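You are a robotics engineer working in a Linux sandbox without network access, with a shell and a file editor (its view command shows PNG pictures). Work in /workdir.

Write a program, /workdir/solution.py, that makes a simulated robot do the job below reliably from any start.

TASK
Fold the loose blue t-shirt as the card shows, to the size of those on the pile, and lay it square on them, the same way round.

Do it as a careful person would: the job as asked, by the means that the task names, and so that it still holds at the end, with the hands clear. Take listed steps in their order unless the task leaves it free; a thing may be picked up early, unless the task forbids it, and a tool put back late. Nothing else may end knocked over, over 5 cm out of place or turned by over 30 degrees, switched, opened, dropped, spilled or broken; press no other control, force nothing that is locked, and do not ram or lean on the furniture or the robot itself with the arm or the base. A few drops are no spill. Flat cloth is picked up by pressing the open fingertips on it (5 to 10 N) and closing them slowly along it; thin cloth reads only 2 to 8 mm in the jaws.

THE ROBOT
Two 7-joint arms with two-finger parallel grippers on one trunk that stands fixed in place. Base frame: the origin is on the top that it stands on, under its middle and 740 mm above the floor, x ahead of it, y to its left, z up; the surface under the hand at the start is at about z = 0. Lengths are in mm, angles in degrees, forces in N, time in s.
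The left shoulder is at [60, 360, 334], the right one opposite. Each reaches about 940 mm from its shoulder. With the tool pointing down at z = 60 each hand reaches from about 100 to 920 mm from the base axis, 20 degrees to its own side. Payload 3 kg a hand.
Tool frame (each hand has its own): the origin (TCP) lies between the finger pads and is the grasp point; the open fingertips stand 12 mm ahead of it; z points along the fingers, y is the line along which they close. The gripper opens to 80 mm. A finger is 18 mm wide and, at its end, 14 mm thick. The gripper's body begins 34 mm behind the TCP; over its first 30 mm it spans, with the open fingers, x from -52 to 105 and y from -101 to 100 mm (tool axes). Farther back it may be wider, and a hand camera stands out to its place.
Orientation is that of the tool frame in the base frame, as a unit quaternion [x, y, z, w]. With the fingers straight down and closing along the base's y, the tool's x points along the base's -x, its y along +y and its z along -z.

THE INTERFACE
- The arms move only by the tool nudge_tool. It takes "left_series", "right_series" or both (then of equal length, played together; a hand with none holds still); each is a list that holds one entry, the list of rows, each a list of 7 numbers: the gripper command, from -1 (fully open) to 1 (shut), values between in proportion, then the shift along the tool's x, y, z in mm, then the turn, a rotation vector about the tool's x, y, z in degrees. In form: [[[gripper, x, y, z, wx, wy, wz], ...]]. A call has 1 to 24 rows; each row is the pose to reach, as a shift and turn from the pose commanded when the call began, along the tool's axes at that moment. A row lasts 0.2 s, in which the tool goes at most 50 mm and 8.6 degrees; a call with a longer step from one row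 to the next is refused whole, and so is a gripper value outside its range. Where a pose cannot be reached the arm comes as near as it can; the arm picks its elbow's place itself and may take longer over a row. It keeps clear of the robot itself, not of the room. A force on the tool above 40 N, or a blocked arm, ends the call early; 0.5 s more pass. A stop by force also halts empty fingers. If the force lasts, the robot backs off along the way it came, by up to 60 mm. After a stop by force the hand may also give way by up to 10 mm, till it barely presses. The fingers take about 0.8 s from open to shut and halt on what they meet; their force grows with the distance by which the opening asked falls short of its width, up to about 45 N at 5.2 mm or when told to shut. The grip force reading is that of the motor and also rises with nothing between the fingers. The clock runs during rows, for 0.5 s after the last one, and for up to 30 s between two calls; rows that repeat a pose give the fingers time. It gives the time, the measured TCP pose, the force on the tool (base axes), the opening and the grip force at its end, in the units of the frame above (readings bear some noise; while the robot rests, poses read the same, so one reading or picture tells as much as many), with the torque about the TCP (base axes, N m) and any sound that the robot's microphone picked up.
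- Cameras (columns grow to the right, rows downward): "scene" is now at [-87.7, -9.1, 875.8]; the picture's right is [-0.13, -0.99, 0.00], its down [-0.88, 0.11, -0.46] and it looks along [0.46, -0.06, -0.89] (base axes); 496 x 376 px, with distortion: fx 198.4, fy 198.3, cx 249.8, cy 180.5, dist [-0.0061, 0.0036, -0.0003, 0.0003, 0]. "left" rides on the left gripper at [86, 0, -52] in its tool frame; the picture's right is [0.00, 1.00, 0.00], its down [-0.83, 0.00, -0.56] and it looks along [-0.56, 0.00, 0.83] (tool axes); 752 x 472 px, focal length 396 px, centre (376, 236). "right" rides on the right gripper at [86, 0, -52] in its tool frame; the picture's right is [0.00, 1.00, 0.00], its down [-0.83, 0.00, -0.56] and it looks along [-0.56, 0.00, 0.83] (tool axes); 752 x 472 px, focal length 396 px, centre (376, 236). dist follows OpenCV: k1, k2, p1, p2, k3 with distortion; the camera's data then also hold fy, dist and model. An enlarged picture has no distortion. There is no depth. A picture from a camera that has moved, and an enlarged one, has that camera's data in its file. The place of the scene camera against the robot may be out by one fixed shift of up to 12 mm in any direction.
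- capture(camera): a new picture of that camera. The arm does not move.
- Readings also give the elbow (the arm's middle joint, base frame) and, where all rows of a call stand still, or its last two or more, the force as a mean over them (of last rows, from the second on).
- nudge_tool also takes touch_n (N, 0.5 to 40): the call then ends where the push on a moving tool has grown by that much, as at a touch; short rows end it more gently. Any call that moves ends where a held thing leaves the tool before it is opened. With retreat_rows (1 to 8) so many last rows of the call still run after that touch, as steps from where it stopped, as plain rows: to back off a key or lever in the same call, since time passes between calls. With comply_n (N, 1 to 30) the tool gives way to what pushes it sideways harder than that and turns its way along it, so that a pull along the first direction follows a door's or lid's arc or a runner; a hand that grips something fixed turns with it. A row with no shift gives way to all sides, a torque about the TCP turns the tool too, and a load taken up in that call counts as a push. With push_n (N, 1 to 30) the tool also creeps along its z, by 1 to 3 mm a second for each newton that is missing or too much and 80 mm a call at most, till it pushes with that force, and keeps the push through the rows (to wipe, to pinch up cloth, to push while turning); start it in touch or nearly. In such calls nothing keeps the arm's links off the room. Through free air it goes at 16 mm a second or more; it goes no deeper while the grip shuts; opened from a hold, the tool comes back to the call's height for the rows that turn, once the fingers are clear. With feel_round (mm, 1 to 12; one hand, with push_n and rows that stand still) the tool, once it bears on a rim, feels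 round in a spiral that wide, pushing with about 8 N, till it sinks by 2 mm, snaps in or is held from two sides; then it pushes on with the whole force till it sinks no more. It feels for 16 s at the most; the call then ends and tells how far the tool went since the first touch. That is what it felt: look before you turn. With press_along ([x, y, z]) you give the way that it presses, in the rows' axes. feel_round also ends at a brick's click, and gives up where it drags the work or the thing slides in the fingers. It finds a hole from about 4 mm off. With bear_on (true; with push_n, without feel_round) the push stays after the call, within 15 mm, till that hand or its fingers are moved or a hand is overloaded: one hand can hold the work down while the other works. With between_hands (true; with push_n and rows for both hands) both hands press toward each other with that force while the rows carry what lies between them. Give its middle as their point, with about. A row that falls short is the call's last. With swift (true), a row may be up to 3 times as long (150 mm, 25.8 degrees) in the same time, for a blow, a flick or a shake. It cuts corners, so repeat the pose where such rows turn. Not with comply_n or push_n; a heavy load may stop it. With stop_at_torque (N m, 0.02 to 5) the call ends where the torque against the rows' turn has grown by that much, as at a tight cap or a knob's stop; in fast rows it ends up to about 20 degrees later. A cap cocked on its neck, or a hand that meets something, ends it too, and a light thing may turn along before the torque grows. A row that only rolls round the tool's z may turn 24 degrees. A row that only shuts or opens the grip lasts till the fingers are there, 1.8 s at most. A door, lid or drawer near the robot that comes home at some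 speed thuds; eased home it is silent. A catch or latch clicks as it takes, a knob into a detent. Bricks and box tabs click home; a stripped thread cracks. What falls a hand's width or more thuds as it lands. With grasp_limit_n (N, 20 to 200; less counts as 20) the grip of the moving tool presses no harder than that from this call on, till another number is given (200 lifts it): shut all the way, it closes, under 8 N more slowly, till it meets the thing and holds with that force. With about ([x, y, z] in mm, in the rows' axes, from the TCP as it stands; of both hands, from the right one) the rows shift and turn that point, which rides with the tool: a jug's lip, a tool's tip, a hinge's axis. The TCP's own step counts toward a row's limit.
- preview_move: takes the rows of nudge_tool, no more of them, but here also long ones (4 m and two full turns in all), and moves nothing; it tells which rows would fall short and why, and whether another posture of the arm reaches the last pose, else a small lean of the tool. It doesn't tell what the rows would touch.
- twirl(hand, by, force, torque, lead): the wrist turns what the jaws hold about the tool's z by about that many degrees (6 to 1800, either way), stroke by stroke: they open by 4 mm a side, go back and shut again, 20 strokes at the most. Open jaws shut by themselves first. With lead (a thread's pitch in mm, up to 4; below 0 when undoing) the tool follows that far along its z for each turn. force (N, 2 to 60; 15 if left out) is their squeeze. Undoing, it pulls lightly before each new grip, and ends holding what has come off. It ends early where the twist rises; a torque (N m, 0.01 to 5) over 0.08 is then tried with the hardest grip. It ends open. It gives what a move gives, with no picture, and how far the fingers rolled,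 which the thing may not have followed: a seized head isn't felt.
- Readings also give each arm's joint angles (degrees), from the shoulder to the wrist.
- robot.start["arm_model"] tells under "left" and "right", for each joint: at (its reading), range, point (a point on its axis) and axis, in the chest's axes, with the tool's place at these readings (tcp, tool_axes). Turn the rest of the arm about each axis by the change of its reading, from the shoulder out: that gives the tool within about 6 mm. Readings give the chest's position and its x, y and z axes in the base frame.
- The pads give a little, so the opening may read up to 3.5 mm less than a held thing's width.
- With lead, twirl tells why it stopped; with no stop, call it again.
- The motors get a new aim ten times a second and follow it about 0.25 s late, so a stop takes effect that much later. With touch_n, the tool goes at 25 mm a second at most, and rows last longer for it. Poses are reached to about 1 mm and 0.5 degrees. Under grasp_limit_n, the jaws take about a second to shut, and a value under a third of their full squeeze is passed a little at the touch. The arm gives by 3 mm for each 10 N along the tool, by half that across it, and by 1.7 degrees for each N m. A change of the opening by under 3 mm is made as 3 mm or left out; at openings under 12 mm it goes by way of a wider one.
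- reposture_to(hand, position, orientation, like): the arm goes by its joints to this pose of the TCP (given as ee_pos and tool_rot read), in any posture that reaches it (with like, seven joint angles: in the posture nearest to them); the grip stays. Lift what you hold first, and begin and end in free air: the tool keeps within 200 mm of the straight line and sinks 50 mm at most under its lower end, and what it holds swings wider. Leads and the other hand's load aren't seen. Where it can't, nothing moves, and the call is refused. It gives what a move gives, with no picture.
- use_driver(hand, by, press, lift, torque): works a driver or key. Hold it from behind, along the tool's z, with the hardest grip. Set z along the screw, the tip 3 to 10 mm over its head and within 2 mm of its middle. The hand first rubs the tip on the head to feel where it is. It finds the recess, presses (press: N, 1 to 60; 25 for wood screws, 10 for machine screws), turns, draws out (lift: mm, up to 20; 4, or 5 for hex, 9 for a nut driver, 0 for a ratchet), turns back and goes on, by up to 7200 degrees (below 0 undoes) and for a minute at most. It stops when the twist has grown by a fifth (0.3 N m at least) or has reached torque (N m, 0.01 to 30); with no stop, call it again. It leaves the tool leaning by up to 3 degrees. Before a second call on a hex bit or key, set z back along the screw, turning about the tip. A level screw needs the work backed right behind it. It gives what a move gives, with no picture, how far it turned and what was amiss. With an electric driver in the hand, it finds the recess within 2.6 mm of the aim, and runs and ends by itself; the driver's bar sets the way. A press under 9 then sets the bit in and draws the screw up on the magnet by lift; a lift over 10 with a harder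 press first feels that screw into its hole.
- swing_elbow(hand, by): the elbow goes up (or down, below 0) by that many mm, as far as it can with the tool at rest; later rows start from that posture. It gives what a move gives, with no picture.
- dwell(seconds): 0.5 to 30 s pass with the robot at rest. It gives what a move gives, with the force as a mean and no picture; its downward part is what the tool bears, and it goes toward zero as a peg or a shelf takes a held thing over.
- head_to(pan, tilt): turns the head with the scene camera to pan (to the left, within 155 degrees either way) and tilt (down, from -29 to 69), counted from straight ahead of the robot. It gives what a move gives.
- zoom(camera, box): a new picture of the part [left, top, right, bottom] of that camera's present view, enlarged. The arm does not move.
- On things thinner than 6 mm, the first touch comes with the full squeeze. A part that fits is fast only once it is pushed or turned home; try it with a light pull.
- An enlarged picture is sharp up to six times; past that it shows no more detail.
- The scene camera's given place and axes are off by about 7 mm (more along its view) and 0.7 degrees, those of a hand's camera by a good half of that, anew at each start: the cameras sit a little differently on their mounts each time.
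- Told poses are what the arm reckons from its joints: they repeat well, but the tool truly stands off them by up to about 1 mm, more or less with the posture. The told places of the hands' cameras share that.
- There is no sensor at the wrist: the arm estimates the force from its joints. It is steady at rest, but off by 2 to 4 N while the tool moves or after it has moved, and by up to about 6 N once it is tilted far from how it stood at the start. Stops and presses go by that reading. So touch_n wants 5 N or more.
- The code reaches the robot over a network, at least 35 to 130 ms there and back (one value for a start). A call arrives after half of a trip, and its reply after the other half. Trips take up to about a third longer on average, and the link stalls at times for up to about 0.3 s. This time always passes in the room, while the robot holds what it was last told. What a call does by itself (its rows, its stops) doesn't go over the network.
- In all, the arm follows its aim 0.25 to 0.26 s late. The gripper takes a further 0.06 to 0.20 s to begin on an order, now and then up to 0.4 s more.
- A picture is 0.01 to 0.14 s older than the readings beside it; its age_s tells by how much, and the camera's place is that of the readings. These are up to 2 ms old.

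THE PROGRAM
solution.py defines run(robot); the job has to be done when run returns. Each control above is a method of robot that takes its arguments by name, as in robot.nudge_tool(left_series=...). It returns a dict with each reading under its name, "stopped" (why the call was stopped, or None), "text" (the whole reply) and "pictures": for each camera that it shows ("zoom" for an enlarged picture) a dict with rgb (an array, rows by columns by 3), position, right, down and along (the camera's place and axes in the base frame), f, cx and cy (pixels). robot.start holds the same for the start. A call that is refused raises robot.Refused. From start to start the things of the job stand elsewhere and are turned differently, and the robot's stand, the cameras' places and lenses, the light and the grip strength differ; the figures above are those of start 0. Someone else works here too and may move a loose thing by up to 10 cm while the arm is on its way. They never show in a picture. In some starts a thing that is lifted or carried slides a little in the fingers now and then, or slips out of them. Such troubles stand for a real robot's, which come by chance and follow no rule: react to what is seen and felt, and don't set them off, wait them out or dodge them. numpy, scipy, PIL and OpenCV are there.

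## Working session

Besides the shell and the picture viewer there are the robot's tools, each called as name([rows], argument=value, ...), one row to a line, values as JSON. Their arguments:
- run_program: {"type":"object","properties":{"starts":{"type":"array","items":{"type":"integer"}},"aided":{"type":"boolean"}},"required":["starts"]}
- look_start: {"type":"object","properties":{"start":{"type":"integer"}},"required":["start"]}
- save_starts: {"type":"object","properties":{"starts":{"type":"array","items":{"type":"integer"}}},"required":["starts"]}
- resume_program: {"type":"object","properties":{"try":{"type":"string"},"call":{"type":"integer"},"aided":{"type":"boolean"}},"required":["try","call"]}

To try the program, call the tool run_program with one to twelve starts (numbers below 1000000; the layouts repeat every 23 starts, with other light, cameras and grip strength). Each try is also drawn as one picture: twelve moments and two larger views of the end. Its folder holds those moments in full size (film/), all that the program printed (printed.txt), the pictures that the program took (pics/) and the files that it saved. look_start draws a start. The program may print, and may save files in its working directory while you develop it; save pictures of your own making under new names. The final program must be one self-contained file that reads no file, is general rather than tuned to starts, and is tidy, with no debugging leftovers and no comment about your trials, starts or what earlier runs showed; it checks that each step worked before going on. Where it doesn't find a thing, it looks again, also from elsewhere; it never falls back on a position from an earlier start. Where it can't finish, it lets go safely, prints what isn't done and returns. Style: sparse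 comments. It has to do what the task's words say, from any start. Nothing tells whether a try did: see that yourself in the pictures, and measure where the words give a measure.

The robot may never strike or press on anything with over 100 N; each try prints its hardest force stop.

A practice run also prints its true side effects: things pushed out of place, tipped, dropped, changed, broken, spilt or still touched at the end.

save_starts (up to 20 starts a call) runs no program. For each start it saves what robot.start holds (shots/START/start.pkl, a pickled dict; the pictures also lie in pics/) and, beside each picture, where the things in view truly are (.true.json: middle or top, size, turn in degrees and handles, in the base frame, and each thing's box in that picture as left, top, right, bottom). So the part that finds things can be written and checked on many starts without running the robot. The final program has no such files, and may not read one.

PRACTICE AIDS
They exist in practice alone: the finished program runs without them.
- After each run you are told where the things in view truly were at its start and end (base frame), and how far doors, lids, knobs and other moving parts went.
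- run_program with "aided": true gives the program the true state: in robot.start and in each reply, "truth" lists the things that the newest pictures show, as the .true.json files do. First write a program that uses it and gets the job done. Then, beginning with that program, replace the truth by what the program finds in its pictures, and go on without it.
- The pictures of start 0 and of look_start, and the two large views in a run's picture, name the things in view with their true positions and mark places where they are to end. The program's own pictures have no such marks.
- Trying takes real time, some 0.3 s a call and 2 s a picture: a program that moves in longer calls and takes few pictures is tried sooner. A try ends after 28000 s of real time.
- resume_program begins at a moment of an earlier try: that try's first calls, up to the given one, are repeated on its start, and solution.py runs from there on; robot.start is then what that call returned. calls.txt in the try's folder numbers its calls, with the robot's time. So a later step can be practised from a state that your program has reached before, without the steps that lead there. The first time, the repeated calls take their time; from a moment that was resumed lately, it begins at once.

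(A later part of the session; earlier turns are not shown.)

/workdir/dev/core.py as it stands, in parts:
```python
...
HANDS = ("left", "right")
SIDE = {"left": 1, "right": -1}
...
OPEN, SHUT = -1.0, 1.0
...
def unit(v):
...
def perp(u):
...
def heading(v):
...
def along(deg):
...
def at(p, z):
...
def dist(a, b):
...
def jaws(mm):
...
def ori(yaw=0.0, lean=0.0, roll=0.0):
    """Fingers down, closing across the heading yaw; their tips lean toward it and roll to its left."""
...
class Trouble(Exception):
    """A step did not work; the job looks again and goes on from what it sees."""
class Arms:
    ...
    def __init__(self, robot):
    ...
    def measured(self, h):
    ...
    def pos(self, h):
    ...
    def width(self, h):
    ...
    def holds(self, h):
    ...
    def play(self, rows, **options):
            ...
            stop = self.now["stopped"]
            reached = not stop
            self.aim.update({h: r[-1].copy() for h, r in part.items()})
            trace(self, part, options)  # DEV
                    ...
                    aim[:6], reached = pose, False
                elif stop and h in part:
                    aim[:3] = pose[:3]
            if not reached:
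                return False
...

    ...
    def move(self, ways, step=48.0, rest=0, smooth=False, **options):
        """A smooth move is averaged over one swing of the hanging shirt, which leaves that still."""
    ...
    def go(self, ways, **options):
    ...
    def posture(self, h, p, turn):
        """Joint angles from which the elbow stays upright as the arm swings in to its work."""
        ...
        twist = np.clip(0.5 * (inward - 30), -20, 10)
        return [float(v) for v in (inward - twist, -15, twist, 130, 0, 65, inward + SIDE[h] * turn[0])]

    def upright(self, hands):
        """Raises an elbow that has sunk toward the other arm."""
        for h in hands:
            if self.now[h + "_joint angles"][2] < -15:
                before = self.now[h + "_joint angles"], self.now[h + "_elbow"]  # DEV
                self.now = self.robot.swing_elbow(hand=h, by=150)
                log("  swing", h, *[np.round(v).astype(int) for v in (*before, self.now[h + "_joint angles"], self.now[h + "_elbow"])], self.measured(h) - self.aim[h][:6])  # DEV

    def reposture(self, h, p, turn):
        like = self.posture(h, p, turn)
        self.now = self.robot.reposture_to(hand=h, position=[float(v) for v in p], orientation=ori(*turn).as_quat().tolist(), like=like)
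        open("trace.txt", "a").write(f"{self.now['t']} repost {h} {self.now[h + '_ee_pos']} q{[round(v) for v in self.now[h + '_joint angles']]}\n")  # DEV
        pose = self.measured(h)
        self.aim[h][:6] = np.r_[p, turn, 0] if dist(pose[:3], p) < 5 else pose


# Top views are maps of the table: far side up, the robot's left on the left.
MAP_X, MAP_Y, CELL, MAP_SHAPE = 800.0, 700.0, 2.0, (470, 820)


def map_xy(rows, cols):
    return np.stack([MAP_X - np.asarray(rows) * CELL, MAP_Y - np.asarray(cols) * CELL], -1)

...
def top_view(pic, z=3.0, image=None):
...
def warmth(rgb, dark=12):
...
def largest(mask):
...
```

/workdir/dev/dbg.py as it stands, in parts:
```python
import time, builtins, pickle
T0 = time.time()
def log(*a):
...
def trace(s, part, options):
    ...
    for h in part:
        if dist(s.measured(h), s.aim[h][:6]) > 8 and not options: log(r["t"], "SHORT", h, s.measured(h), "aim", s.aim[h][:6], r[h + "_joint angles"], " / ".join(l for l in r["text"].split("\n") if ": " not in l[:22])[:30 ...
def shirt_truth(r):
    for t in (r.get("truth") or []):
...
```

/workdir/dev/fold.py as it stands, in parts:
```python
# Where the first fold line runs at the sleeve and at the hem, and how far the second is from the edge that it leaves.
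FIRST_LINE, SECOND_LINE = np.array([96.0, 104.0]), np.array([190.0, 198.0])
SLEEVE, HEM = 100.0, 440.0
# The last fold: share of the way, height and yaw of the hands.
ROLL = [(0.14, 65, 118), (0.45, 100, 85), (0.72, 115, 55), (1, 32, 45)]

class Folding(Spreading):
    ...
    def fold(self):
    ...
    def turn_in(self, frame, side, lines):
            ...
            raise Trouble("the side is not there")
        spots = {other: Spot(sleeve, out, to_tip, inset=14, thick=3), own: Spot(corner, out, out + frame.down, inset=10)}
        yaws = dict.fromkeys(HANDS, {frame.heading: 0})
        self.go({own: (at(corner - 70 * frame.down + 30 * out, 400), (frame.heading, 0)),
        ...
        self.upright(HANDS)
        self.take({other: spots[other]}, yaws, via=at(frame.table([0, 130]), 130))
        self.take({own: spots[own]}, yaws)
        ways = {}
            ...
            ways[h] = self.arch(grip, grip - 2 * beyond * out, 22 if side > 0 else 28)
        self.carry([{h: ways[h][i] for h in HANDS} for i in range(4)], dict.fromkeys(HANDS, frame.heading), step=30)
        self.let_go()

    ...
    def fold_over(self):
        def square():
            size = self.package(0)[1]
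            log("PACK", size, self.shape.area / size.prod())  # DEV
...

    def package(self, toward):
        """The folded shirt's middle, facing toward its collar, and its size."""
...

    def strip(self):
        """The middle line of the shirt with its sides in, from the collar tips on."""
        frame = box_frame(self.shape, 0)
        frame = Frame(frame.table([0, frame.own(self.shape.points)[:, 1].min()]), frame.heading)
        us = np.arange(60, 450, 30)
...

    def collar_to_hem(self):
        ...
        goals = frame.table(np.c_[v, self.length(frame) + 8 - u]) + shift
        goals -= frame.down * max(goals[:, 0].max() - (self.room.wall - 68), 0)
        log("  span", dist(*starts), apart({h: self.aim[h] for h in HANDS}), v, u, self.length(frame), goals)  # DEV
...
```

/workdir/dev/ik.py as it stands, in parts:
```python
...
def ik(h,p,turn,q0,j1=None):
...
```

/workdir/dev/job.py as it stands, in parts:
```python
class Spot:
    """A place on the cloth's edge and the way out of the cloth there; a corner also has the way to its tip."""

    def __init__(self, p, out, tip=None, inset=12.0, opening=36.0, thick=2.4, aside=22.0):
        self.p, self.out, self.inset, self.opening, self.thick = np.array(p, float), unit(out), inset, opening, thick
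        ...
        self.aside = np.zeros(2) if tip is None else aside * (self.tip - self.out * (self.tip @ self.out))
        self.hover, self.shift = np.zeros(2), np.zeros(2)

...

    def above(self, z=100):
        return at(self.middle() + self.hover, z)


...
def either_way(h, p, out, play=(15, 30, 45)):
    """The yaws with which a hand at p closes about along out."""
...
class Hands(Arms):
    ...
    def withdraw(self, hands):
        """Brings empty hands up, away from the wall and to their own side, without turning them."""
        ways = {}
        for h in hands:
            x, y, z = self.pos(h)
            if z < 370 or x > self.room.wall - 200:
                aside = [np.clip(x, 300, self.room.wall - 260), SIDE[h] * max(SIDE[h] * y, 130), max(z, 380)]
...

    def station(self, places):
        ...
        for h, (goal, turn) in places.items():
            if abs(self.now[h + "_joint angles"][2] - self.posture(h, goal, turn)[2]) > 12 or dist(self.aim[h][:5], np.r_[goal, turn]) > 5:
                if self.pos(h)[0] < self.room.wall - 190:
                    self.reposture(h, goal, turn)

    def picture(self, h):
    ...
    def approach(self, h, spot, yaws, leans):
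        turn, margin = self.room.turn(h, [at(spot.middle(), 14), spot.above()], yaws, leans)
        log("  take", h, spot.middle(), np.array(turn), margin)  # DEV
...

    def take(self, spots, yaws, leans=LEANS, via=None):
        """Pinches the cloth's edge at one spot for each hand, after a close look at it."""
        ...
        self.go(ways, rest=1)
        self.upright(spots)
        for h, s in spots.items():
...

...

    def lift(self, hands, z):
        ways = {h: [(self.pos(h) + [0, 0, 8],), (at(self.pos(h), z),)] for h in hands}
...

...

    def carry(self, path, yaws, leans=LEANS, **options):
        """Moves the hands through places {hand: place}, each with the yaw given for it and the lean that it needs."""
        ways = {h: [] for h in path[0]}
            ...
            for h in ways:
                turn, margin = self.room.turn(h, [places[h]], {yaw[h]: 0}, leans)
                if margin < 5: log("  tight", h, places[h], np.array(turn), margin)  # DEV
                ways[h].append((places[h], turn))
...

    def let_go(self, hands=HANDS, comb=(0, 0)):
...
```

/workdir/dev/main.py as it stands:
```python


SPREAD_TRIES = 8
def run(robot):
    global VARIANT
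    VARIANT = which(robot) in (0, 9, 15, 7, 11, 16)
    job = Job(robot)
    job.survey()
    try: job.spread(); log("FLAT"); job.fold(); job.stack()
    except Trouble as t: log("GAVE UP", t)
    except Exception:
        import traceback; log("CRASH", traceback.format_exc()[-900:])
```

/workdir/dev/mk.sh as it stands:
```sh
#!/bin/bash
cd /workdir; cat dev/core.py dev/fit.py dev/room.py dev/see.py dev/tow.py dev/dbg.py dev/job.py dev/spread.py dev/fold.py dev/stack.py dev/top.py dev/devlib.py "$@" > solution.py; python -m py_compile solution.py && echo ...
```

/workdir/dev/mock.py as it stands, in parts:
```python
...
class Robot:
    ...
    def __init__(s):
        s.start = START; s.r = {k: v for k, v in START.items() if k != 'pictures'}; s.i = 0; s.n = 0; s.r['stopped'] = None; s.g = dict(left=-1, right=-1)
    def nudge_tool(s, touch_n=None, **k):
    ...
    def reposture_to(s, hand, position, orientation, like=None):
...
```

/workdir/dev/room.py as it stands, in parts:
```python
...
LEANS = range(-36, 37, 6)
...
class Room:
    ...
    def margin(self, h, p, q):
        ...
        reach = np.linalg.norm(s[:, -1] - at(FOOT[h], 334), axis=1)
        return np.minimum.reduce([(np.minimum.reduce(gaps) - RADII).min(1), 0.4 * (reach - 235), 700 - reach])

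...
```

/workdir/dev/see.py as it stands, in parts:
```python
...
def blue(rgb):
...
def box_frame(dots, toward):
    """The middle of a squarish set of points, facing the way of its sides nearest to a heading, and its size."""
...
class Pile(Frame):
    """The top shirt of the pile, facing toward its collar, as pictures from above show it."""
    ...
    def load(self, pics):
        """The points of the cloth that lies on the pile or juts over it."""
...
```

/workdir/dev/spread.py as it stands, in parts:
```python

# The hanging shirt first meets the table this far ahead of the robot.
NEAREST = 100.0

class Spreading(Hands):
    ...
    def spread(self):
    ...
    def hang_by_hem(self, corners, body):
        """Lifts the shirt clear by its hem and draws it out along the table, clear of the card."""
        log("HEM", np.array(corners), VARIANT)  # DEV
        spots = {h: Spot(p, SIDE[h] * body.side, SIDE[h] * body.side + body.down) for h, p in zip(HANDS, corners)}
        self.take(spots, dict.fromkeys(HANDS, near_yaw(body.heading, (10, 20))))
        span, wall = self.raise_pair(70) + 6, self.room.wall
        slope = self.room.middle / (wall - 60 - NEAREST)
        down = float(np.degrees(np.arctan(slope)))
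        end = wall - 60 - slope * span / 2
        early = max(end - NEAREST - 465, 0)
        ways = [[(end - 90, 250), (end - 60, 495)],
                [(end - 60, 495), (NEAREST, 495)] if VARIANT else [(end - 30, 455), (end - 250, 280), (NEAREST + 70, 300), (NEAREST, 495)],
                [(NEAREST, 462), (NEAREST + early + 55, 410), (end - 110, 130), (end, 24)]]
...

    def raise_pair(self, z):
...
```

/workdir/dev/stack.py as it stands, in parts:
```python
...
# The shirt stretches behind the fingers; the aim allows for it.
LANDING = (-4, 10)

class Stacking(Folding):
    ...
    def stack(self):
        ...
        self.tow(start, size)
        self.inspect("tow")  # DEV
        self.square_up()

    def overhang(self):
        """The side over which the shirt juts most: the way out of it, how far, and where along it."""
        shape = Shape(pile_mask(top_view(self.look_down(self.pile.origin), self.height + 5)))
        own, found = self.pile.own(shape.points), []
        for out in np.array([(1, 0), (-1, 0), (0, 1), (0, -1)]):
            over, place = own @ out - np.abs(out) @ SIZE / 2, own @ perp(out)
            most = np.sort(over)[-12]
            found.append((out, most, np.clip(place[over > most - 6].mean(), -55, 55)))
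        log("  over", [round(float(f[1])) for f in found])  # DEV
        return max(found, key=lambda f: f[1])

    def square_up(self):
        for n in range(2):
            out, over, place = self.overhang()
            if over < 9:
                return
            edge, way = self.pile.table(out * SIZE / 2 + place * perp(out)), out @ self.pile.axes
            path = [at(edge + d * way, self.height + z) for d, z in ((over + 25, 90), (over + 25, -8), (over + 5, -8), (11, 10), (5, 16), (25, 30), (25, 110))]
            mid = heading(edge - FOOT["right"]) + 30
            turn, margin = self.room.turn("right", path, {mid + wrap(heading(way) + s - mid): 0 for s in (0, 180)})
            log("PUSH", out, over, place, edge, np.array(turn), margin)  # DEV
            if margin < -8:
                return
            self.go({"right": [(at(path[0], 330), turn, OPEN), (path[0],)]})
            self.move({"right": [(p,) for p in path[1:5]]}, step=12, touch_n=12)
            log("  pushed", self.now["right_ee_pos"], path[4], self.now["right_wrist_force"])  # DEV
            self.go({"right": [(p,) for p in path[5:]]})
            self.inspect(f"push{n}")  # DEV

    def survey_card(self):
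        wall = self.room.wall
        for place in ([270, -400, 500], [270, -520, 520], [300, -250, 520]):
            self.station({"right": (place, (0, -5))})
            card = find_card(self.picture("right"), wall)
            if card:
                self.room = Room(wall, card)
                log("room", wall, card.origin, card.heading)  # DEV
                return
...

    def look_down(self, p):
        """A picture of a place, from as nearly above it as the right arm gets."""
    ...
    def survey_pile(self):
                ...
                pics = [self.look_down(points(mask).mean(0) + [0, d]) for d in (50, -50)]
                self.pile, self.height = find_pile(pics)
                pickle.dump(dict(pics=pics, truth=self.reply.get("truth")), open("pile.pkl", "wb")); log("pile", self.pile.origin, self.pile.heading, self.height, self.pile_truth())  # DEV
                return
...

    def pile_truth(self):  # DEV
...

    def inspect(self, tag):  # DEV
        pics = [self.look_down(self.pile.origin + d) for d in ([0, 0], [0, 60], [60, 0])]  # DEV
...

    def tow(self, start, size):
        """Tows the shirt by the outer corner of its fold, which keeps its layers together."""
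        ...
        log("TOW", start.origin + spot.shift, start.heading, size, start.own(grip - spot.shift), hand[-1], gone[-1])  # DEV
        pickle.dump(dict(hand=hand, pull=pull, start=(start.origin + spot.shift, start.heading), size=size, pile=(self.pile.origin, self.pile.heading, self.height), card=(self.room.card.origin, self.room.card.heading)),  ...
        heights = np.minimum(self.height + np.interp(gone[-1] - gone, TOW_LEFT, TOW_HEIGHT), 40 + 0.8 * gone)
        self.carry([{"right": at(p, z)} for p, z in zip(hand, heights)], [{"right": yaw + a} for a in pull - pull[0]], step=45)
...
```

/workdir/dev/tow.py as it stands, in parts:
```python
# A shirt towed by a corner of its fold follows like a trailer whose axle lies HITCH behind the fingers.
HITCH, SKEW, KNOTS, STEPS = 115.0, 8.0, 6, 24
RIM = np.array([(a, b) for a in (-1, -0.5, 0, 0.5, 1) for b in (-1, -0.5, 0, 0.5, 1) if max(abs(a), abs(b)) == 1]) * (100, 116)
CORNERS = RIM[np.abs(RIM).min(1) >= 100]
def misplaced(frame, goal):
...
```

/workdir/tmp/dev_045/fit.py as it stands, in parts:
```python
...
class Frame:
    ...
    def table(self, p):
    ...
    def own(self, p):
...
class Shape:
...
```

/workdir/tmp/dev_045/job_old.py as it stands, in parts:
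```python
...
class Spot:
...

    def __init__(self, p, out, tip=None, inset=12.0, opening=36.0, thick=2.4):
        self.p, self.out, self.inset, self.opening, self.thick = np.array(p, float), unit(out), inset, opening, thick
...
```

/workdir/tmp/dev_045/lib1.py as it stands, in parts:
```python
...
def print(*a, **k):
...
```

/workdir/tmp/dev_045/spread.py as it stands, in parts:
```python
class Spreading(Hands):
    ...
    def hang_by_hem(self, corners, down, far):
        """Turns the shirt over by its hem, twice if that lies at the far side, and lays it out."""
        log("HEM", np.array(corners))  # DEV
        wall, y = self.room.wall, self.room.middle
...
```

View /workdir/tmp/m.png

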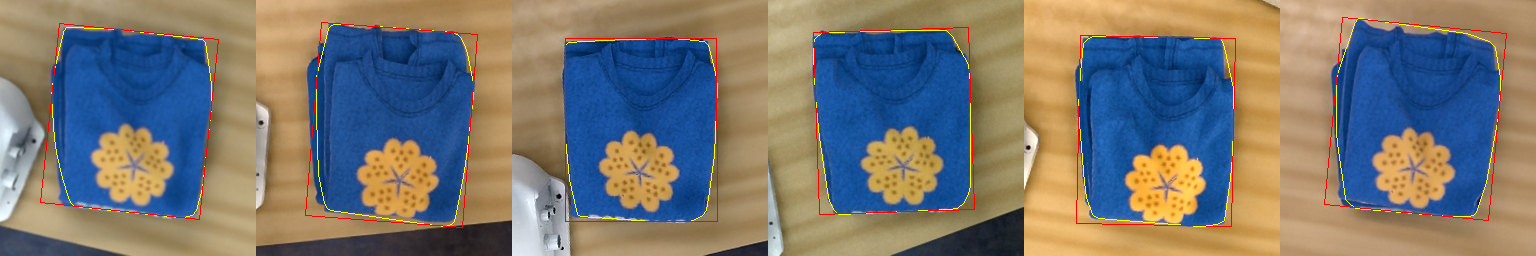

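```bash
cd /workdir; cp -r dev tmp/dev_053; python - <<'E'
def sub(f, *pairs):
    s=open(f).read()
    for a,b in pairs:
        assert s.count(a)==1,(f,a,s.count(a)); s=s.replace(a,b)
    open(f,'w').write(s)
s=open('dev/core.py').read()
sub('dev/core.py',
('''            reached = not stop
''','''            short = "out of reach" in self.now["text"]
            reached = not stop and not short
'''),
("                elif stop and h in part:","                elif (stop or short) and h in part:"),
(s[s.index('    def upright'):s.index('# Top views are maps')],'''    def upright(self, hands):
        """Turns each elbow back, a little to its own side, while the hand stays."""
        for h in hands:
            joints = np.array(self.now[h + "_joint angles"])
            twist = joints[2] - 8
            if abs(twist) > 14:
                self.reposture(h, self.pos(h), self.turn(h), joints + [twist * np.cos(np.radians(joints[1])), 0, -twist, 0, 0, 0, 0])

    def reposture(self, h, p, turn, like):
        try:
            self.now = self.robot.reposture_to(hand=h, position=[float(v) for v in p], orientation=ori(*turn).as_quat().tolist(),
                                               like=[float(v) for v in like])
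        except self.robot.Refused:
            log("  REFUSED reposture", h, p, np.array(turn), traceback.format_exc()[-200:])  # DEV
            return
        open("trace.txt", "a").write(f"{self.now['t']} repost {h} {self.now[h + '_ee_pos']} q{[round(v) for v in self.now[h + '_joint angles']]} {self.now['stopped']}\\n")  # DEV
        pose = self.measured(h)
        self.aim[h][:6] = np.r_[p, turn, 0] if dist(pose[:3], p) < 5 else pose


'''),
("        return [float(v) for v in (inward - twist, -15, twist, 130, 0, 65, inward + SIDE[h] * turn[0])]","        return [inward - twist, -15, twist, 130, 0, 65, inward + SIDE[h] * turn[0]]"))
sub('dev/dbg.py',("import time, builtins, pickle","import time, builtins, pickle, traceback"),
('''        if dist(s.measured(h), s.aim[h][:6]) > 8 and not options: log(r["t"], "SHORT", h, s.measured(h), "aim", s.aim[h][:6], r[h + "_joint angles"], " / ".join(l for l in r["text"].split("\\n") if ": " not in l[:22])[:300])''',
'''        if (dist(s.measured(h), s.aim[h][:6]) > 8 and not options) or h + " hand out of reach" in r["text"]: log(r["t"], "SHORT", h, s.measured(h), "aim", s.aim[h][:6], r[h + "_joint angles"], " / ".join(l[-90:] for l in r["text"].split("\\n") if h + " hand out of" in l)[:300])'''))
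s=open('dev/job.py').read()
sub('dev/job.py',
(s[s.index('    def __init__(self, p, out, tip=None'):s.index('    def above(')],'''    def __init__(self, p, out, tip=None, inset=12.0, opening=36.0, thick=2.4, limit=np.inf):
        self.seen = self.p = np.array(p, float)
        self.out, self.inset, self.opening, self.thick, self.limit = unit(out), inset, opening, thick, limit
        self.tip = None if tip is None else unit(tip)
        self.aside = np.zeros(2) if tip is None else 22 * (self.tip - self.out * (self.tip @ self.out))
        self.hover, self.shift = np.zeros(2), np.zeros(2)

    def middle(self):
        """Where the fingers go; beyond the limit in x they keep farther from the tip."""
        p = self.p - self.inset * self.out - self.aside
        return p - unit(self.aside) * max(p[0] - self.limit, 0)

'''),
("        return at(self.middle() + self.hover, z)","        return at(self.middle() + self.hover, self.thick + z)"),
('''        ways = {}
        for h in hands:
            x, y, z = self.pos(h)
''','''        near, far = sorted(HANDS, key=lambda h: self.pos(h)[0])
        gap = self.pos(far) - self.pos(near)
        if len(hands) == 2 and gap[0] > 200 and SIDE[far] * gap[1] < 200 and self.pos(far)[2] < 300:
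            x, y, z = self.pos(near)
            self.move({near: [([x, y, max(z, 70)], None, OPEN), ([max(x, 280), SIDE[near] * 170, max(z, 90)],)]})
        ways = {}
        for h in hands:
            x, y, z = self.pos(h)
'''),
('''            if abs(self.now[h + "_joint angles"][2] - self.posture(h, goal, turn)[2]) > 12 or dist(self.aim[h][:5], np.r_[goal, turn]) > 5:
                if self.pos(h)[0] < self.room.wall - 190:
                    self.reposture(h, goal, turn)
''','''            like = self.posture(h, goal, turn)
            astray = abs(self.now[h + "_joint angles"][2] - like[2]) > 12 or dist(self.aim[h][:5], np.r_[goal, turn]) > 5
            if astray and self.pos(h)[0] < self.room.wall - 190:
                self.reposture(h, goal, turn, like)
'''),
("[at(spot.middle(), 14), spot.above()]","[spot.above(12), spot.above()]"),
(s[s.index('        self.upright(spots)'):s.index('    def lift(')],'''        for attempt in range(3):
            if attempt:
                self.go({h: [(None, None, jaws(s.opening)), (self.pos(h) + [0, 0, 30],), (s.above(),)] for h, s in spots.items()}, rest=1)
            self.upright(spots)
            for h, s in spots.items():
                self.aim_at(h, s)
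                s.inset += 8 * (attempt > 0)
            self.pinch(spots, {h: self.approach(h, s, {turns[h][0]: 0}, leans) for h, s in spots.items()})
            spots = {h: s for h, s in spots.items() if not self.holds(h)}
            if not spots:
                return
        raise Trouble("the cloth is not in the fingers")

    def pinch(self, spots, turns):
        low = {h: 12 * np.cos(np.radians(t[1])) + 9 * abs(np.sin(np.radians(t[1]))) + spots[h].thick - 1.6 for h, t in turns.items()}
        self.go({h: (at(s.middle(), low[h] + 22), turns[h]) for h, s in spots.items()})
        down = {h: [(at(s.middle(), low[h] + z),) for z in (10, 5, 0)] for h, s in spots.items()}
        if not self.move(down, touch_n=16):
            for h in spots:
                if self.now[h + "_wrist_force"][2] < 10:
                    self.move({h: down[h][-1]}, step=5, touch_n=12)
        self.go({h: (None, None, SHUT) for h in spots}, rest=1)
        log("  pinch", self.now["t"], {h: (self.now[h + "_ee_pos"], self.width(h), self.now[h + "_wrist_force"][2]) for h in spots})  # DEV

    def aim_at(self, h, s):
        """Moves a spot to where the hand's own camera shows it."""
        top = top_view(self.picture(h), s.thick)
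        close = Shape(blue(top))
        s.shift = self.shape.shift(close.mask, (warmth(top) > 0.1) & ~hull(largest(close.mask)), s.seen)
        p = close.edge(s.seen + s.shift, s.out) if s.tip is None else close.tip(s.seen + s.shift, s.tip, 30)
        log("  fine", h, s.shift, None if p is None else p - s.seen)  # DEV
        if p is None or dist(p, s.seen) > 45:
            raise Trouble("the cloth is not where it was")
        s.p = p

'''),
('''    def carry(self, path, yaws, leans=LEANS, **options):
        """Moves the hands through places {hand: place}, each with the yaw given for it and the lean that it needs."""''',
'''    def carry(self, path, yaws, leans=LEANS, **options):
        """Moves the hands through places {hand: place}, each with the yaw given for it and the lean that it needs or has."""'''),
("{yaw[h]: 0}, leans)\n                if margin","{yaw[h]: 0}, leans or [self.turn(h)[1]])\n                if margin"))
open('dev/core.py','a').write('''

def hull(mask):
    filled = np.zeros(mask.shape, np.uint8)
    if mask.any():
        cv2.fillConvexPoly(filled, cv2.convexHull(cv2.findNonZero(mask.astype(np.uint8))), 1)
    return filled > 0
''')
sub('dev/spread.py',
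('''        span, wall = self.raise_pair(70) + 6, self.room.wall
        slope = self.room.middle / (wall - 60 - NEAREST)
''','''        span, far = self.raise_pair(70) + 6, min(self.room.wall - 66, FARTHEST)
        slope = self.room.middle / (far - NEAREST)
'''),
("        end = wall - 60 - slope * span / 2","        end = far - slope * span / 2"),
("[(end - 60, 495), (NEAREST, 495)] if VARIANT else [(end - 30, 455), (end - 250, 280), (NEAREST + 70, 300), (NEAREST, 495)],","[(end - 60, 495), (NEAREST, 495)],"),
("np.array(corners), VARIANT)","np.array(corners))"),
('''# The hanging shirt first meets the table this far ahead of the robot.
NEAREST = 100.0''','''# The hanging shirt is drawn out along the table between these distances from the robot.
NEAREST, FARTHEST = 100.0, 650.0'''))
s=open('dev/fold.py').read()
sub('dev/fold.py',
("np.array([96.0, 104.0]), np.array([190.0, 198.0])","np.array([103.0, 115.0]), np.array([204.0, 220.0])"),
("(0.72, 115, 55), (1, 32, 45)]","(0.72, 115, 55), (1, 32, 37)]"),
("own: Spot(corner, out, out + frame.down, inset=10)}","own: Spot(corner, out, out + frame.down, inset=10)}\n        spots[own].limit = self.room.wall - 56 - max(-130 * out[0], 0)"),
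('''        self.take({other: spots[other]}, yaws, via=at(frame.table([0, 130]), 130))
        self.take({own: spots[own]}, yaws)''','''        self.take({other: spots[other]}, yaws, [12], via=at(frame.table([0, 130]), 130))
        self.take({own: spots[own]}, yaws, (0, 6, 12))'''),
("dict.fromkeys(HANDS, frame.heading), step=30)","dict.fromkeys(HANDS, frame.heading), None, step=30)"),
("self.package(0)[1]","box_frame(self.shape.points, 0)[1]"),
(s[s.index('    def package('):s.index('    def strip(')],''),
("        frame = box_frame(self.shape, 0)\n","        frame = box_frame(self.shape.points, 0)[0]\n"),
("self.room.wall - 68), 0)","self.room.wall - 59), 0)"))
sub('dev/job.py',("thick=2.4, limit=np.inf):","thick=2.4):"),("self.opening, self.thick, self.limit = unit(out), inset, opening, thick, limit","self.opening, self.thick = unit(out), inset, opening, thick"),
("self.hover, self.shift = np.zeros(2), np.zeros(2)","self.hover, self.shift, self.limit = np.zeros(2), np.zeros(2), np.inf"))
sub('dev/tow.py',("115.0, 8.0, 6, 24","115.0, 5.0, 6, 24"))
open('dev/tow.py','a').write('''

def tugs(frame, grip):
    """Short pulls at a corner of a shirt that lies flat: the way of the fingers, and where the shirt then lies."""
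    arm = grip - frame.origin
    for angle, length in itertools.product(range(-50, 51, 10), range(2, 50, 2)):
        slide = length * along(heading(arm) + angle)
        turn = perp(arm) @ slide / GYRATION ** 2
        yield slide + turn * perp(arm), Frame(frame.origin + slide, frame.heading + np.degrees(turn))
''')
sub('dev/tow.py',("RIM = np.array","GYRATION = 84.0\nRIM = np.array"))
s=open('dev/stack.py').read()
sub('dev/stack.py',
("LANDING = (-4, 10)","LANDING = (-6, 8)"),
("self.package(0)","box_frame(self.shape.points, 0)"),
(s[s.index('        self.inspect("tow")'):s.index('    def survey_card')],'''        self.square_up()

    def landed(self, tag=""):
        pics = [self.look_down(self.pile.origin + d) for d in ([0, 60], [60, 0], [0, 0])][::-1]
        dots = self.pile.load(pics)
        frame, size = box_frame(dots, self.pile.heading)
        pickle.dump(dict(pics=pics, truth=self.reply.get("truth"), pile=(self.pile.origin, self.pile.heading, self.pile.height)), open(f"{tag}.pkl", "wb"))  # DEV
        log(self.now["t"], "LANDED", tag, self.pile.own(frame.origin), frame.heading - self.pile.heading, size, misplaced(frame, self.pile))  # DEV
        t = shirt_truth(self.reply)  # DEV
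        if t: log("   END", self.pile.own(t["corners"]).round().astype(int), "top", t["top_z"], self.pile_truth())  # DEV
        return dots, frame

    def square_up(self):
        """Pulls a corner that lies short of its place."""
        for n in range(3):
            dots, frame = self.landed(f"tow{n}")
            off, found = misplaced(frame, self.pile), []
            if off < 8 or n == 2:
                return
            for corner in ((-1, -1), (-1, 1), (1, 1)):
                out = unit(corner @ frame.axes)
                spot = Spot(dots[dots @ out > (dots @ out).max() - 3].mean(0), out, out, inset=14, opening=40, thick=self.pile.height + 2)
                turn, margin = self.room.turn("right", [spot.above(12), spot.above()], either_way("right", spot.p, out, (15, 30)))
                way, end = min(tugs(frame, spot.middle()), key=lambda tug: misplaced(tug[1], self.pile) + 0.05 * dist(tug[0], 0))
                log("  tug", corner, spot.p, np.array(turn), margin, way, misplaced(end, self.pile))  # DEV
                if margin > 0:
                    found.append((misplaced(end, self.pile), spot, turn, way))
            gain, spot, turn, way = min(found, key=lambda f: f[0])
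            if gain > off - 3:
                return
            log("TUG", self.pile.own(spot.p), way @ self.pile.axes.T, gain)  # DEV
            self.go({"right": [(spot.above(280), turn, jaws(spot.opening)), (spot.above(60),)]})
            self.pinch({"right": spot}, {"right": turn})
            if self.holds("right"):
                way = way - 6 * spot.out
                self.go({"right": [(self.pos("right") + at(way * t, z),) for t, z in ((0.2, 8), (0.8, 12), (1, 6))]}, step=10)
            self.let_go(["right"], comb=4 * spot.out)

'''),
("self.pile, self.height = find_pile(pics)","self.pile = Pile(pics)"),
("self.pile.heading, self.height, self.pile_truth())","self.pile.heading, self.pile.height, self.pile_truth())"),
(s[s.index('    def inspect'):s.index('    def tow(')],''),
("self.pile.heading, self.height), card","self.pile.heading, self.pile.height), card"),
("np.minimum(self.height + np.interp","np.minimum(self.pile.height + np.interp"))
open('dev/main.py','w').write('''

SPREAD_TRIES = 12
def run(robot):
    job = Job(robot)
    job.survey()
    try: job.spread(); log("FLAT"); job.fold(); job.stack()
    except Trouble as t: log("GAVE UP", t)
    except Exception: log("CRASH", traceback.format_exc()[-900:])
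''')
sub('dev/mock.py',("s.r['stopped'] = None; s.g =","s.r['stopped'] = None; s.r['text'] = ''; s.g ="))
E
dev/mk.sh dev/main.py; python dev/mock.py 0 runs/052_start9/k03_s1.pkl T2 flat half strip pack; grep -v -E "^  hem|fine" tmp/mock/log.txt | cut -c1-170 | tail -42; python -c "
import pickle;s=pickle.load(open('shots/0/start.pkl','rb'));print(s['text'][-1500:])" | tail -8
```

```text
ok
  take right [248.4, 258.5] [1.5, 12.0] 9.61
  take right [254.8, 258.8] [1.5, 12.0] 13.86
  pinch 105.4 {'right': ([254.8, 258.8, 15.0], 3, 0.0)}
  take left [592.5, 177.4] [1.5, 0.0] 27.52
  take left [592.5, 177.4] [1.5, 0.0] 27.52
  pinch 110.8 {'left': ([592.4, 177.5, 12.8], 3, 0.0)}
  edges [103.0, 115.0] [103.5, 104.4, 104.6, 104.5, 104.0, 103.4] [205.2, 264.3, 243.3, 175.9, 174.7, 173.3] 472.55
  take left [262.6, -246.3] [1.5, 12.0] 24.77
  take left [261.5, -244.5] [1.5, 12.0] 25.3
  pinch 130.0 {'left': ([261.3, -244.4, 15.0], 3, 0.0)}
  take right [602.0, -148.2] [1.5, 0.0] 17.98
  take right [608.0, -146.2] [1.5, 6.0] 17.99
  pinch 135.4 {'right': ([608.0, -146.2, 13.7], 3, 0.0)}
  edges [99.6, 116.6] [103.5, 104.4, 104.6, 104.5, 104.0, 103.4] [105.2, 104.2, 105.4, 104.1, 104.6, 105.3] 471.3
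  take left [166.3, 100.1] [-133.5, 30.0] -5.57
  take right [175.6, -94.1] [136.5, 30.0] 0.83
  take left [192.1, 102.8] [-133.5, 30.0] 1.04
  take right [190.2, -83.0] [136.5, 30.0] 7.63
  pinch 154.6 {'left': ([191.9, 103.1, 17.8], 3, 0.0), 'right': ([190.2, -83.0, 17.8], 3, 0.0)}
  span 185.85 63.92 [91.8, -93.9] [43.2, 36.3] 470.99 [[584.5, 113.4], [596.5, -72.1]]
  tight left [247.1, 104.3, 65.0] [-116.5, 30.0] -2.1
  tight right [247.0, -81.5, 65.0] [119.5, 18.0] 2.97
PACK [215.7, 244.7] 1.0
room 674.0 [416.4, -339.7] -10.3
pile [23.5, -593.8] -1.13 60.0 []
  take right [380.0, -83.3] [-43.5, 0.0] 40.19
  take right [400.0, -75.3] [-43.5, 0.0] 43.22
  pinch 178.2 {'right': ([400.0, -75.3, 16.4], 3, 0.0)}
TOW [502.3, 17.5] 1.55 [215.7, 244.7] [-90.0, -104.8] [-75.2, -688.1] 879.05
194.4 LANDED tow0 [-59.9, -90.5] 14.04 [19.9, 9.7] 118.25
  tug (-1, -1) [-68.8, -659.7] [-32.1, -36.0] 17.42 [44.9, 17.1] 72.6
  tug (-1, 1) [-65.5, -658.1] [-122.1, -12.0] 18.47 [-1.1, 1.7] 119.09
  tug (1, 1) [-68.5, -644.4] [-32.1, -30.0] 16.91 [-0.4, -2.0] 118.83
TUG [-67.7, -91.0] [18.0, 44.5] 72.6
  pinch 200.2 {'right': ([-61.4, -647.8, 75.4], 3, 0.0)}
210.0 LANDED tow1 [-60.0, -91.0] 45.0 [15.6, 12.7] 195.69
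  tug (-1, -1) [-67.8, -660.6] [-181.1, -24.0] 16.71 [42.3, 22.9] 149.55
  tug (-1, 1) [-64.9, -653.5] [-91.1, -12.0] 18.43 [-1.5, 1.4] 196.82
  tug (1, 1) [-69.5, -643.5] [-181.1, -18.0] 15.36 [11.3, -14.1] 186.83
TUG [-68.5, -90.0] [23.7, 41.9] 149.55
  pinch 219.6 {'right': ([-67.6, -646.5, 75.0], 3, 0.0)}
233.0 LANDED tow2 [-59.8, -91.6] 8.13 [28.0, 11.6] 106.91
right_ft_torque: [0.0, 0.0, 0.0]
right_grip_width: 79.9
right_gripper_force: 0.0
right_joint angles: [-30.8, -41.2, 4.7, 160.1, 3.5, 61.1, -28.9]
right_elbow: [-61.8, -279.1, 626.0]
chest position: [0.2, 0.0, 334.1]
chest axes: [[1.0, 0.0, 0.0], [0.0, 1.0, 0.0], [0.0, 0.0, 1.0]]
head pan, tilt: [-7.2, 62.6]
```

```bash
cd /workdir; cat > dev/ed.py <<'E'
def sub(f, *pairs):
    s=open(f).read()
    for a,b in pairs:
        assert s.count(a)==1,(f,a,s.count(a)); s=s.replace(a,b)
    open(f,'w').write(s)
def cut(f,a,b):
    s=open(f).read(); i=s.index(a); return s[i:s.index(b,i)] if b else s[i:]
E
python - <<'E'
exec(open('dev/ed.py').read())
sub('dev/core.py',("            reached = not stop and not short\n","            reached = not stop\n"),
("                    aim[:3] = pose[:3]\n","                    reached = reached and dist(pose[:3], aim[:3]) < 5\n                    aim[:3] = pose[:3]\n"))
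sub('dev/room.py',("0.4 * (reach - 235)","0.4 * (reach - 215)"))
sub('dev/fold.py',("yaws, [12], via","yaws, [np.clip((sleeve[0] - 250) / 4, 0, 12)], via"))
E
dev/mk.sh dev/main.py; python dev/mock.py 3 runs/052_start9/k03_s1.pkl T2 flat half strip pack; grep -E "CRASH|GAVE|tight|TROUBLE|take" tmp/mock/log.txt | cut -c1-170 | tail -22
```

```text
ok
  take left [581.1, 314.7] [-26.4, 0.0] 18.93
  take right [244.9, -66.7] [-26.4, 0.0] 17.85
  take left [593.7, 177.8] [1.6, 0.0] 32.35
  take right [602.3, -143.4] [1.6, 0.0] 23.75
  take left [594.6, 177.4] [1.6, 0.0] 31.45
  take right [604.0, -146.2] [1.6, 0.0] 22.05
  take right [250.8, 260.8] [1.5, 0.0] 17.14
  take right [250.8, 256.8] [1.5, 0.0] 19.86
  take left [594.5, 179.4] [1.5, 0.0] 31.52
  take left [594.5, 179.4] [1.5, 0.0] 31.52
  take left [263.8, -242.7] [1.5, 3.0] 33.87
  take left [264.8, -242.6] [1.5, 3.0] 34.65
  take right [603.3, -144.8] [1.5, 0.0] 22.71
  take right [604.0, -148.2] [1.5, 0.0] 21.98
  take left [171.7, 104.0] [-133.5, 30.0] 3.01
  take right [175.6, -90.2] [136.5, 30.0] 9.73
  take left [184.2, 96.0] [-133.5, 30.0] 8.4
  take right [186.9, -80.4] [136.5, 30.0] 12.46
  tight left [239.4, 97.4, 65.0] [-116.5, 18.0] 4.0
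  take right [382.0, -81.3] [-43.4, 0.0] 41.51
  take right [392.0, -79.3] [-43.4, 0.0] 42.84
CRASH ~~~~~~~^^^^^^^^^^^
```

```bash
cd /workdir; tail -14 tmp/mock/log.txt | cut -c1-200
```

```text
  File "solution.py", line 1070, in landed
    frame, size = box_frame(dots, self.pile.heading)
                  ~~~~~~~~~^^^^^^^^^^^^^^^^^^^^^^^^^
  File "solution.py", line 487, in box_frame
    return frame, np.ptp(frame.own(dots), axis=0)
                  ~~~~~~^^^^^^^^^^^^^^^^^^^^^^^^^
    return _methods._ptp(a, axis=axis, out=out, **kwargs)
           ~~~~~~~~~~~~~^^^^^^^^^^^^^^^^^^^^^^^^^^^^^^^^^
    umr_maximum(a, axis, None, out, keepdims),
    ~~~~~~~~~~~^^^^^^^^^^^^^^^^^^^^^^^^^^^^^^
ValueError: zero-size array to reduction operation maximum which has no identity
```

run_program(starts=[46,49,52,53,55,57,58,60,61,62,64,68], aided=true)

```text
start 46: the program ran to its end; ended at 328 s after 195 calls; force stops 0; side effects: none; picture: runs/054_start46/film.png
truly, at the start (base frame, mm): blue t-shirt middle [185.0, -132.0, 26.0], its own corners (two of the hem, then the upper outer ends) [[127.0, -147.0, 6.0], [159.0, -104.0, 2.0], [190.0, -166.0, 1.0], [203.0, 13.0, 7.0]], the middle of its top edge [229.0, -99.0, 2.0], 21% lying open; folding card middle [467.0, -567.0, 133.0], turned -100.0 degrees; folded blue t-shirt middle [17.0, -590.0, 52.0], turned -91.0 degrees
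truly, at the end (base frame, mm): blue t-shirt middle [36.0, -612.0, 72.0], its own corners (two of the hem, then the upper outer ends) [[161.0, -581.0, 29.0], [148.0, -666.0, 65.0], [22.0, -668.0, 71.0], [41.0, -539.0, 77.0]], the middle of its top edge [137.0, -640.0, 70.0], 27% lying open

start 49: the program ran to its end; ended at 206 s after 116 calls; force stops 0; side effects: none; picture: runs/054_start49/film.png
truly, at the start (base frame, mm): blue t-shirt middle [170.0, -114.0, 26.0], its own corners (two of the hem, then the upper outer ends) [[118.0, -143.0, 6.0], [140.0, -94.0, 2.0], [184.0, -147.0, 1.0], [155.0, 31.0, 7.0]], the middle of its top edge [207.0, -72.0, 2.0], 20% lying open; folding card middle [517.0, -724.0, 133.0], turned -96.0 degrees; folded blue t-shirt middle [145.0, -583.0, 52.0], turned -103.0 degrees
truly, at the end (base frame, mm): blue t-shirt middle [394.0, 3.0, 12.0], its own corners (two of the hem, then the upper outer ends) [[631.0, 50.0, 19.0], [627.0, -56.0, 13.0], [292.0, -51.0, 21.0], [306.0, 42.0, 17.0]], the middle of its top edge [306.0, 9.0, 54.0], 43% lying open

start 52: the program ran to its end; ended at 333 s after 190 calls; force stops 0; side effects: none; picture: runs/054_start52/film.png
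truly, at the start (base frame, mm): blue t-shirt middle [225.0, -174.0, 26.0], its own corners (two of the hem, then the upper outer ends) [[166.0, -184.0, 6.0], [202.0, -144.0, 2.0], [227.0, -209.0, 1.0], [255.0, -31.0, 7.0]], the middle of its top edge [272.0, -145.0, 2.0], 20% lying open; folding card middle [481.0, -546.0, 133.0], turned -95.0 degrees; folded blue t-shirt middle [186.0, -565.0, 52.0], turned -97.0 degrees; folded blue t-shirt middle [195.0, -572.0, 31.0], turned -96.0 degrees
truly, at the end (base frame, mm): blue t-shirt middle [165.0, -561.0, 67.0], its own corners (two of the hem, then the upper outer ends) [[292.0, -503.0, 57.0], [293.0, -609.0, 57.0], [138.0, -605.0, 67.0], [116.0, -448.0, 30.0]], the middle of its top edge [265.0, -566.0, 58.0], 29% lying open; folded blue t-shirt middle [134.0, -641.0, 52.0], turned -118.0 degrees

start 53: the program ran to its end; ended at 433 s after 215 calls; force stops 0; side effects: none; picture: runs/054_start53/film.png
truly, at the start (base frame, mm): blue t-shirt middle [217.0, -97.0, 26.0], its own corners (two of the hem, then the upper outer ends) [[157.0, -95.0, 6.0], [201.0, -64.0, 2.0], [212.0, -132.0, 1.0], [277.0, 36.0, 7.0]], the middle of its top edge [269.0, -79.0, 2.0], 20% lying open; folding card middle [457.0, -596.0, 133.0], turned -72.0 degrees
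truly, at the end (base frame, mm): blue t-shirt middle [89.0, -571.0, 75.0], its own corners (two of the hem, then the upper outer ends) [[213.0, -500.0, 67.0], [221.0, -577.0, 77.0], [64.0, -632.0, 76.0], [25.0, -498.0, 78.0]], the middle of its top edge [188.0, -555.0, 82.0], 28% lying open; folded blue t-shirt middle [101.0, -571.0, 52.0], turned -76.0 degrees

start 55: the program ran to its end; ended at 215 s after 120 calls; force stops 0; side effects: none; picture: runs/054_start55/film.png
truly, at the start (base frame, mm): blue t-shirt middle [191.0, -107.0, 26.0], its own corners (two of the hem, then the upper outer ends) [[138.0, -133.0, 6.0], [161.0, -85.0, 2.0], [203.0, -139.0, 1.0], [181.0, 39.0, 7.0]], the middle of its top edge [229.0, -66.0, 2.0], 21% lying open; folding card middle [499.0, -550.0, 133.0], turned -104.0 degrees
truly, at the end (base frame, mm): blue t-shirt middle [400.0, -3.0, 11.0], its own corners (two of the hem, then the upper outer ends) [[631.0, 47.0, 16.0], [628.0, -54.0, 19.0], [334.0, -58.0, 20.0], [303.0, 32.0, 17.0]], the middle of its top edge [370.0, -9.0, 20.0], 41% lying open; folding card middle [499.0, -550.0, 133.0], turned -104.0 degrees

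start 57: the program ran to its end; ended at 324 s after 183 calls; force stops 0; side effects: none; picture: runs/054_start57/film.png
truly, at the start (base frame, mm): blue t-shirt middle [181.0, -12.0, 26.0], its own corners (two of the hem, then the upper outer ends) [[133.0, -46.0, 6.0], [148.0, 5.0, 2.0], [198.0, -42.0, 1.0], [148.0, 130.0, 7.0]], the middle of its top edge [212.0, 34.0, 2.0], 20% lying open; folding card middle [478.0, -441.0, 133.0], turned -94.0 degrees
truly, at the end (base frame, mm): blue t-shirt middle [115.0, -593.0, 73.0], its own corners (two of the hem, then the upper outer ends) [[248.0, -545.0, 72.0], [236.0, -688.0, 70.0], [76.0, -658.0, 72.0], [77.0, -497.0, 71.0]], the middle of its top edge [217.0, -638.0, 69.0], 31% lying open; folded blue t-shirt middle [121.0, -580.0, 52.0], turned -103.0 degrees

start 58: the program ran to its end; ended at 295 s after 163 calls; force stops 0; side effects: none; picture: runs/054_start58/film.png
truly, at the start (base frame, mm): blue t-shirt middle [196.0, -117.0, 26.0], its own corners (two of the hem, then the upper outer ends) [[137.0, -122.0, 6.0], [176.0, -86.0, 2.0], [195.0, -152.0, 1.0], [239.0, 23.0, 7.0]], the middle of its top edge [246.0, -93.0, 2.0], 20% lying open; folding card middle [428.0, -698.0, 133.0], turned -110.0 degrees
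truly, at the end (base frame, mm): blue t-shirt middle [39.0, -653.0, 74.0], its own corners (two of the hem, then the upper outer ends) [[178.0, -659.0, 69.0], [152.0, -763.0, 70.0], [-14.0, -692.0, 72.0], [72.0, -548.0, 74.0]], the middle of its top edge [118.0, -699.0, 68.0], 31% lying open

start 60: the program ran to its end; ended at 306 s after 182 calls; force stops 0; side effects: none; picture: runs/054_start60/film.png
truly, at the start (base frame, mm): blue t-shirt middle [190.0, -53.0, 26.0], its own corners (two of the hem, then the upper outer ends) [[131.0, -60.0, 6.0], [169.0, -22.0, 2.0], [190.0, -88.0, 1.0], [230.0, 88.0, 7.0]], the middle of its top edge [239.0, -27.0, 2.0], 21% lying open; folding card middle [530.0, -482.0, 133.0], turned -78.0 degrees; folded blue t-shirt middle [185.0, -584.0, 52.0], turned -77.0 degrees; folded blue t-shirt middle [197.0, -578.0, 31.0], turned -76.0 degrees; folded blue t-shirt middle [190.0, -574.0, 10.0], turned -79.0 degrees
truly, at the end (base frame, mm): blue t-shirt middle [187.0, -593.0, 74.0], its own corners (two of the hem, then the upper outer ends) [[313.0, -523.0, 65.0], [326.0, -626.0, 61.0], [152.0, -661.0, 72.0], [124.0, -495.0, 72.0]], the middle of its top edge [292.0, -600.0, 68.0], 29% lying open; folded blue t-shirt middle [185.0, -584.0, 52.0], turned -77.0 degrees

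start 61: the program ran to its end; ended at 290 s after 162 calls; force stops 0; side effects: none; picture: runs/054_start61/film.png
truly, at the start (base frame, mm): blue t-shirt middle [178.0, -96.0, 26.0], its own corners (two of the hem, then the upper outer ends) [[120.0, -112.0, 6.0], [152.0, -69.0, 2.0], [183.0, -131.0, 1.0], [195.0, 49.0, 7.0]], the middle of its top edge [222.0, -64.0, 2.0], 20% lying open; folding card middle [440.0, -700.0, 133.0], turned -107.0 degrees
truly, at the end (base frame, mm): blue t-shirt middle [100.0, -623.0, 75.0], its own corners (two of the hem, then the upper outer ends) [[220.0, -564.0, 71.0], [226.0, -655.0, 73.0], [74.0, -716.0, 73.0], [61.0, -556.0, 76.0]], the middle of its top edge [207.0, -611.0, 70.0], 29% lying open; folded blue t-shirt middle [104.0, -620.0, 52.0], turned -81.0 degrees

start 62: the program ran to its end; ended at 290 s after 161 calls; force stops 0; side effects: none; picture: runs/054_start62/film.png
truly, at the start (base frame, mm): blue t-shirt middle [197.0, -96.0, 26.0], its own corners (two of the hem, then the upper outer ends) [[145.0, -126.0, 6.0], [165.0, -76.0, 2.0], [211.0, -128.0, 1.0], [176.0, 48.0, 7.0]], the middle of its top edge [231.0, -53.0, 2.0], 20% lying open; folding card middle [513.0, -591.0, 133.0], turned -95.0 degrees; folded blue t-shirt middle [110.0, -585.0, 52.0], turned -88.0 degrees; folded blue t-shirt middle [115.0, -581.0, 10.0], turned -89.0 degrees
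truly, at the end (base frame, mm): blue t-shirt middle [100.0, -593.0, 74.0], its own corners (two of the hem, then the upper outer ends) [[245.0, -540.0, 60.0], [234.0, -666.0, 76.0], [53.0, -655.0, 71.0], [18.0, -511.0, 76.0]], the middle of its top edge [197.0, -614.0, 68.0], 30% lying open; folded blue t-shirt middle [110.0, -585.0, 52.0], turned -88.0 degrees

start 64: the program ran to its end; ended at 300 s after 176 calls; force stops 0; side effects: none; picture: runs/054_start64/film.png
truly, at the start (base frame, mm): blue t-shirt middle [189.0, -113.0, 26.0], its own corners (two of the hem, then the upper outer ends) [[137.0, -143.0, 6.0], [157.0, -93.0, 2.0], [203.0, -145.0, 1.0], [169.0, 31.0, 7.0]], the middle of its top edge [224.0, -70.0, 2.0], 20% lying open; folding card middle [524.0, -536.0, 133.0], turned -99.0 degrees
truly, at the end (base frame, mm): blue t-shirt middle [65.0, -606.0, 73.0], its own corners (two of the hem, then the upper outer ends) [[195.0, -581.0, 52.0], [188.0, -660.0, 66.0], [26.0, -682.0, 71.0], [44.0, -531.0, 76.0]], the middle of its top edge [173.0, -614.0, 70.0], 28% lying open; folded blue t-shirt middle [55.0, -588.0, 52.0], turned -86.0 degrees

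start 68: the program ran to its end; ended at 302 s after 163 calls; force stops 0; side effects: none; picture: runs/054_start68/film.png
truly, at the start (base frame, mm): blue t-shirt middle [166.0, -121.0, 26.0], its own corners (two of the hem, then the upper outer ends) [[106.0, -120.0, 6.0], [149.0, -88.0, 2.0], [162.0, -156.0, 1.0], [223.0, 13.0, 7.0]], the middle of its top edge [218.0, -102.0, 2.0], 20% lying open; folding card middle [612.0, -715.0, 133.0], turned -91.0 degrees; folded blue t-shirt middle [258.0, -662.0, 52.0], turned -81.0 degrees; folded blue t-shirt middle [270.0, -656.0, 31.0], turned -80.0 degrees; folded blue t-shirt middle [264.0, -652.0, 10.0], turned -82.0 degrees
truly, at the end (base frame, mm): blue t-shirt middle [254.0, -665.0, 75.0], its own corners (two of the hem, then the upper outer ends) [[375.0, -593.0, 74.0], [384.0, -673.0, 71.0], [236.0, -715.0, 83.0], [216.0, -597.0, 71.0]], the middle of its top edge [357.0, -663.0, 68.0], 28% lying open
```

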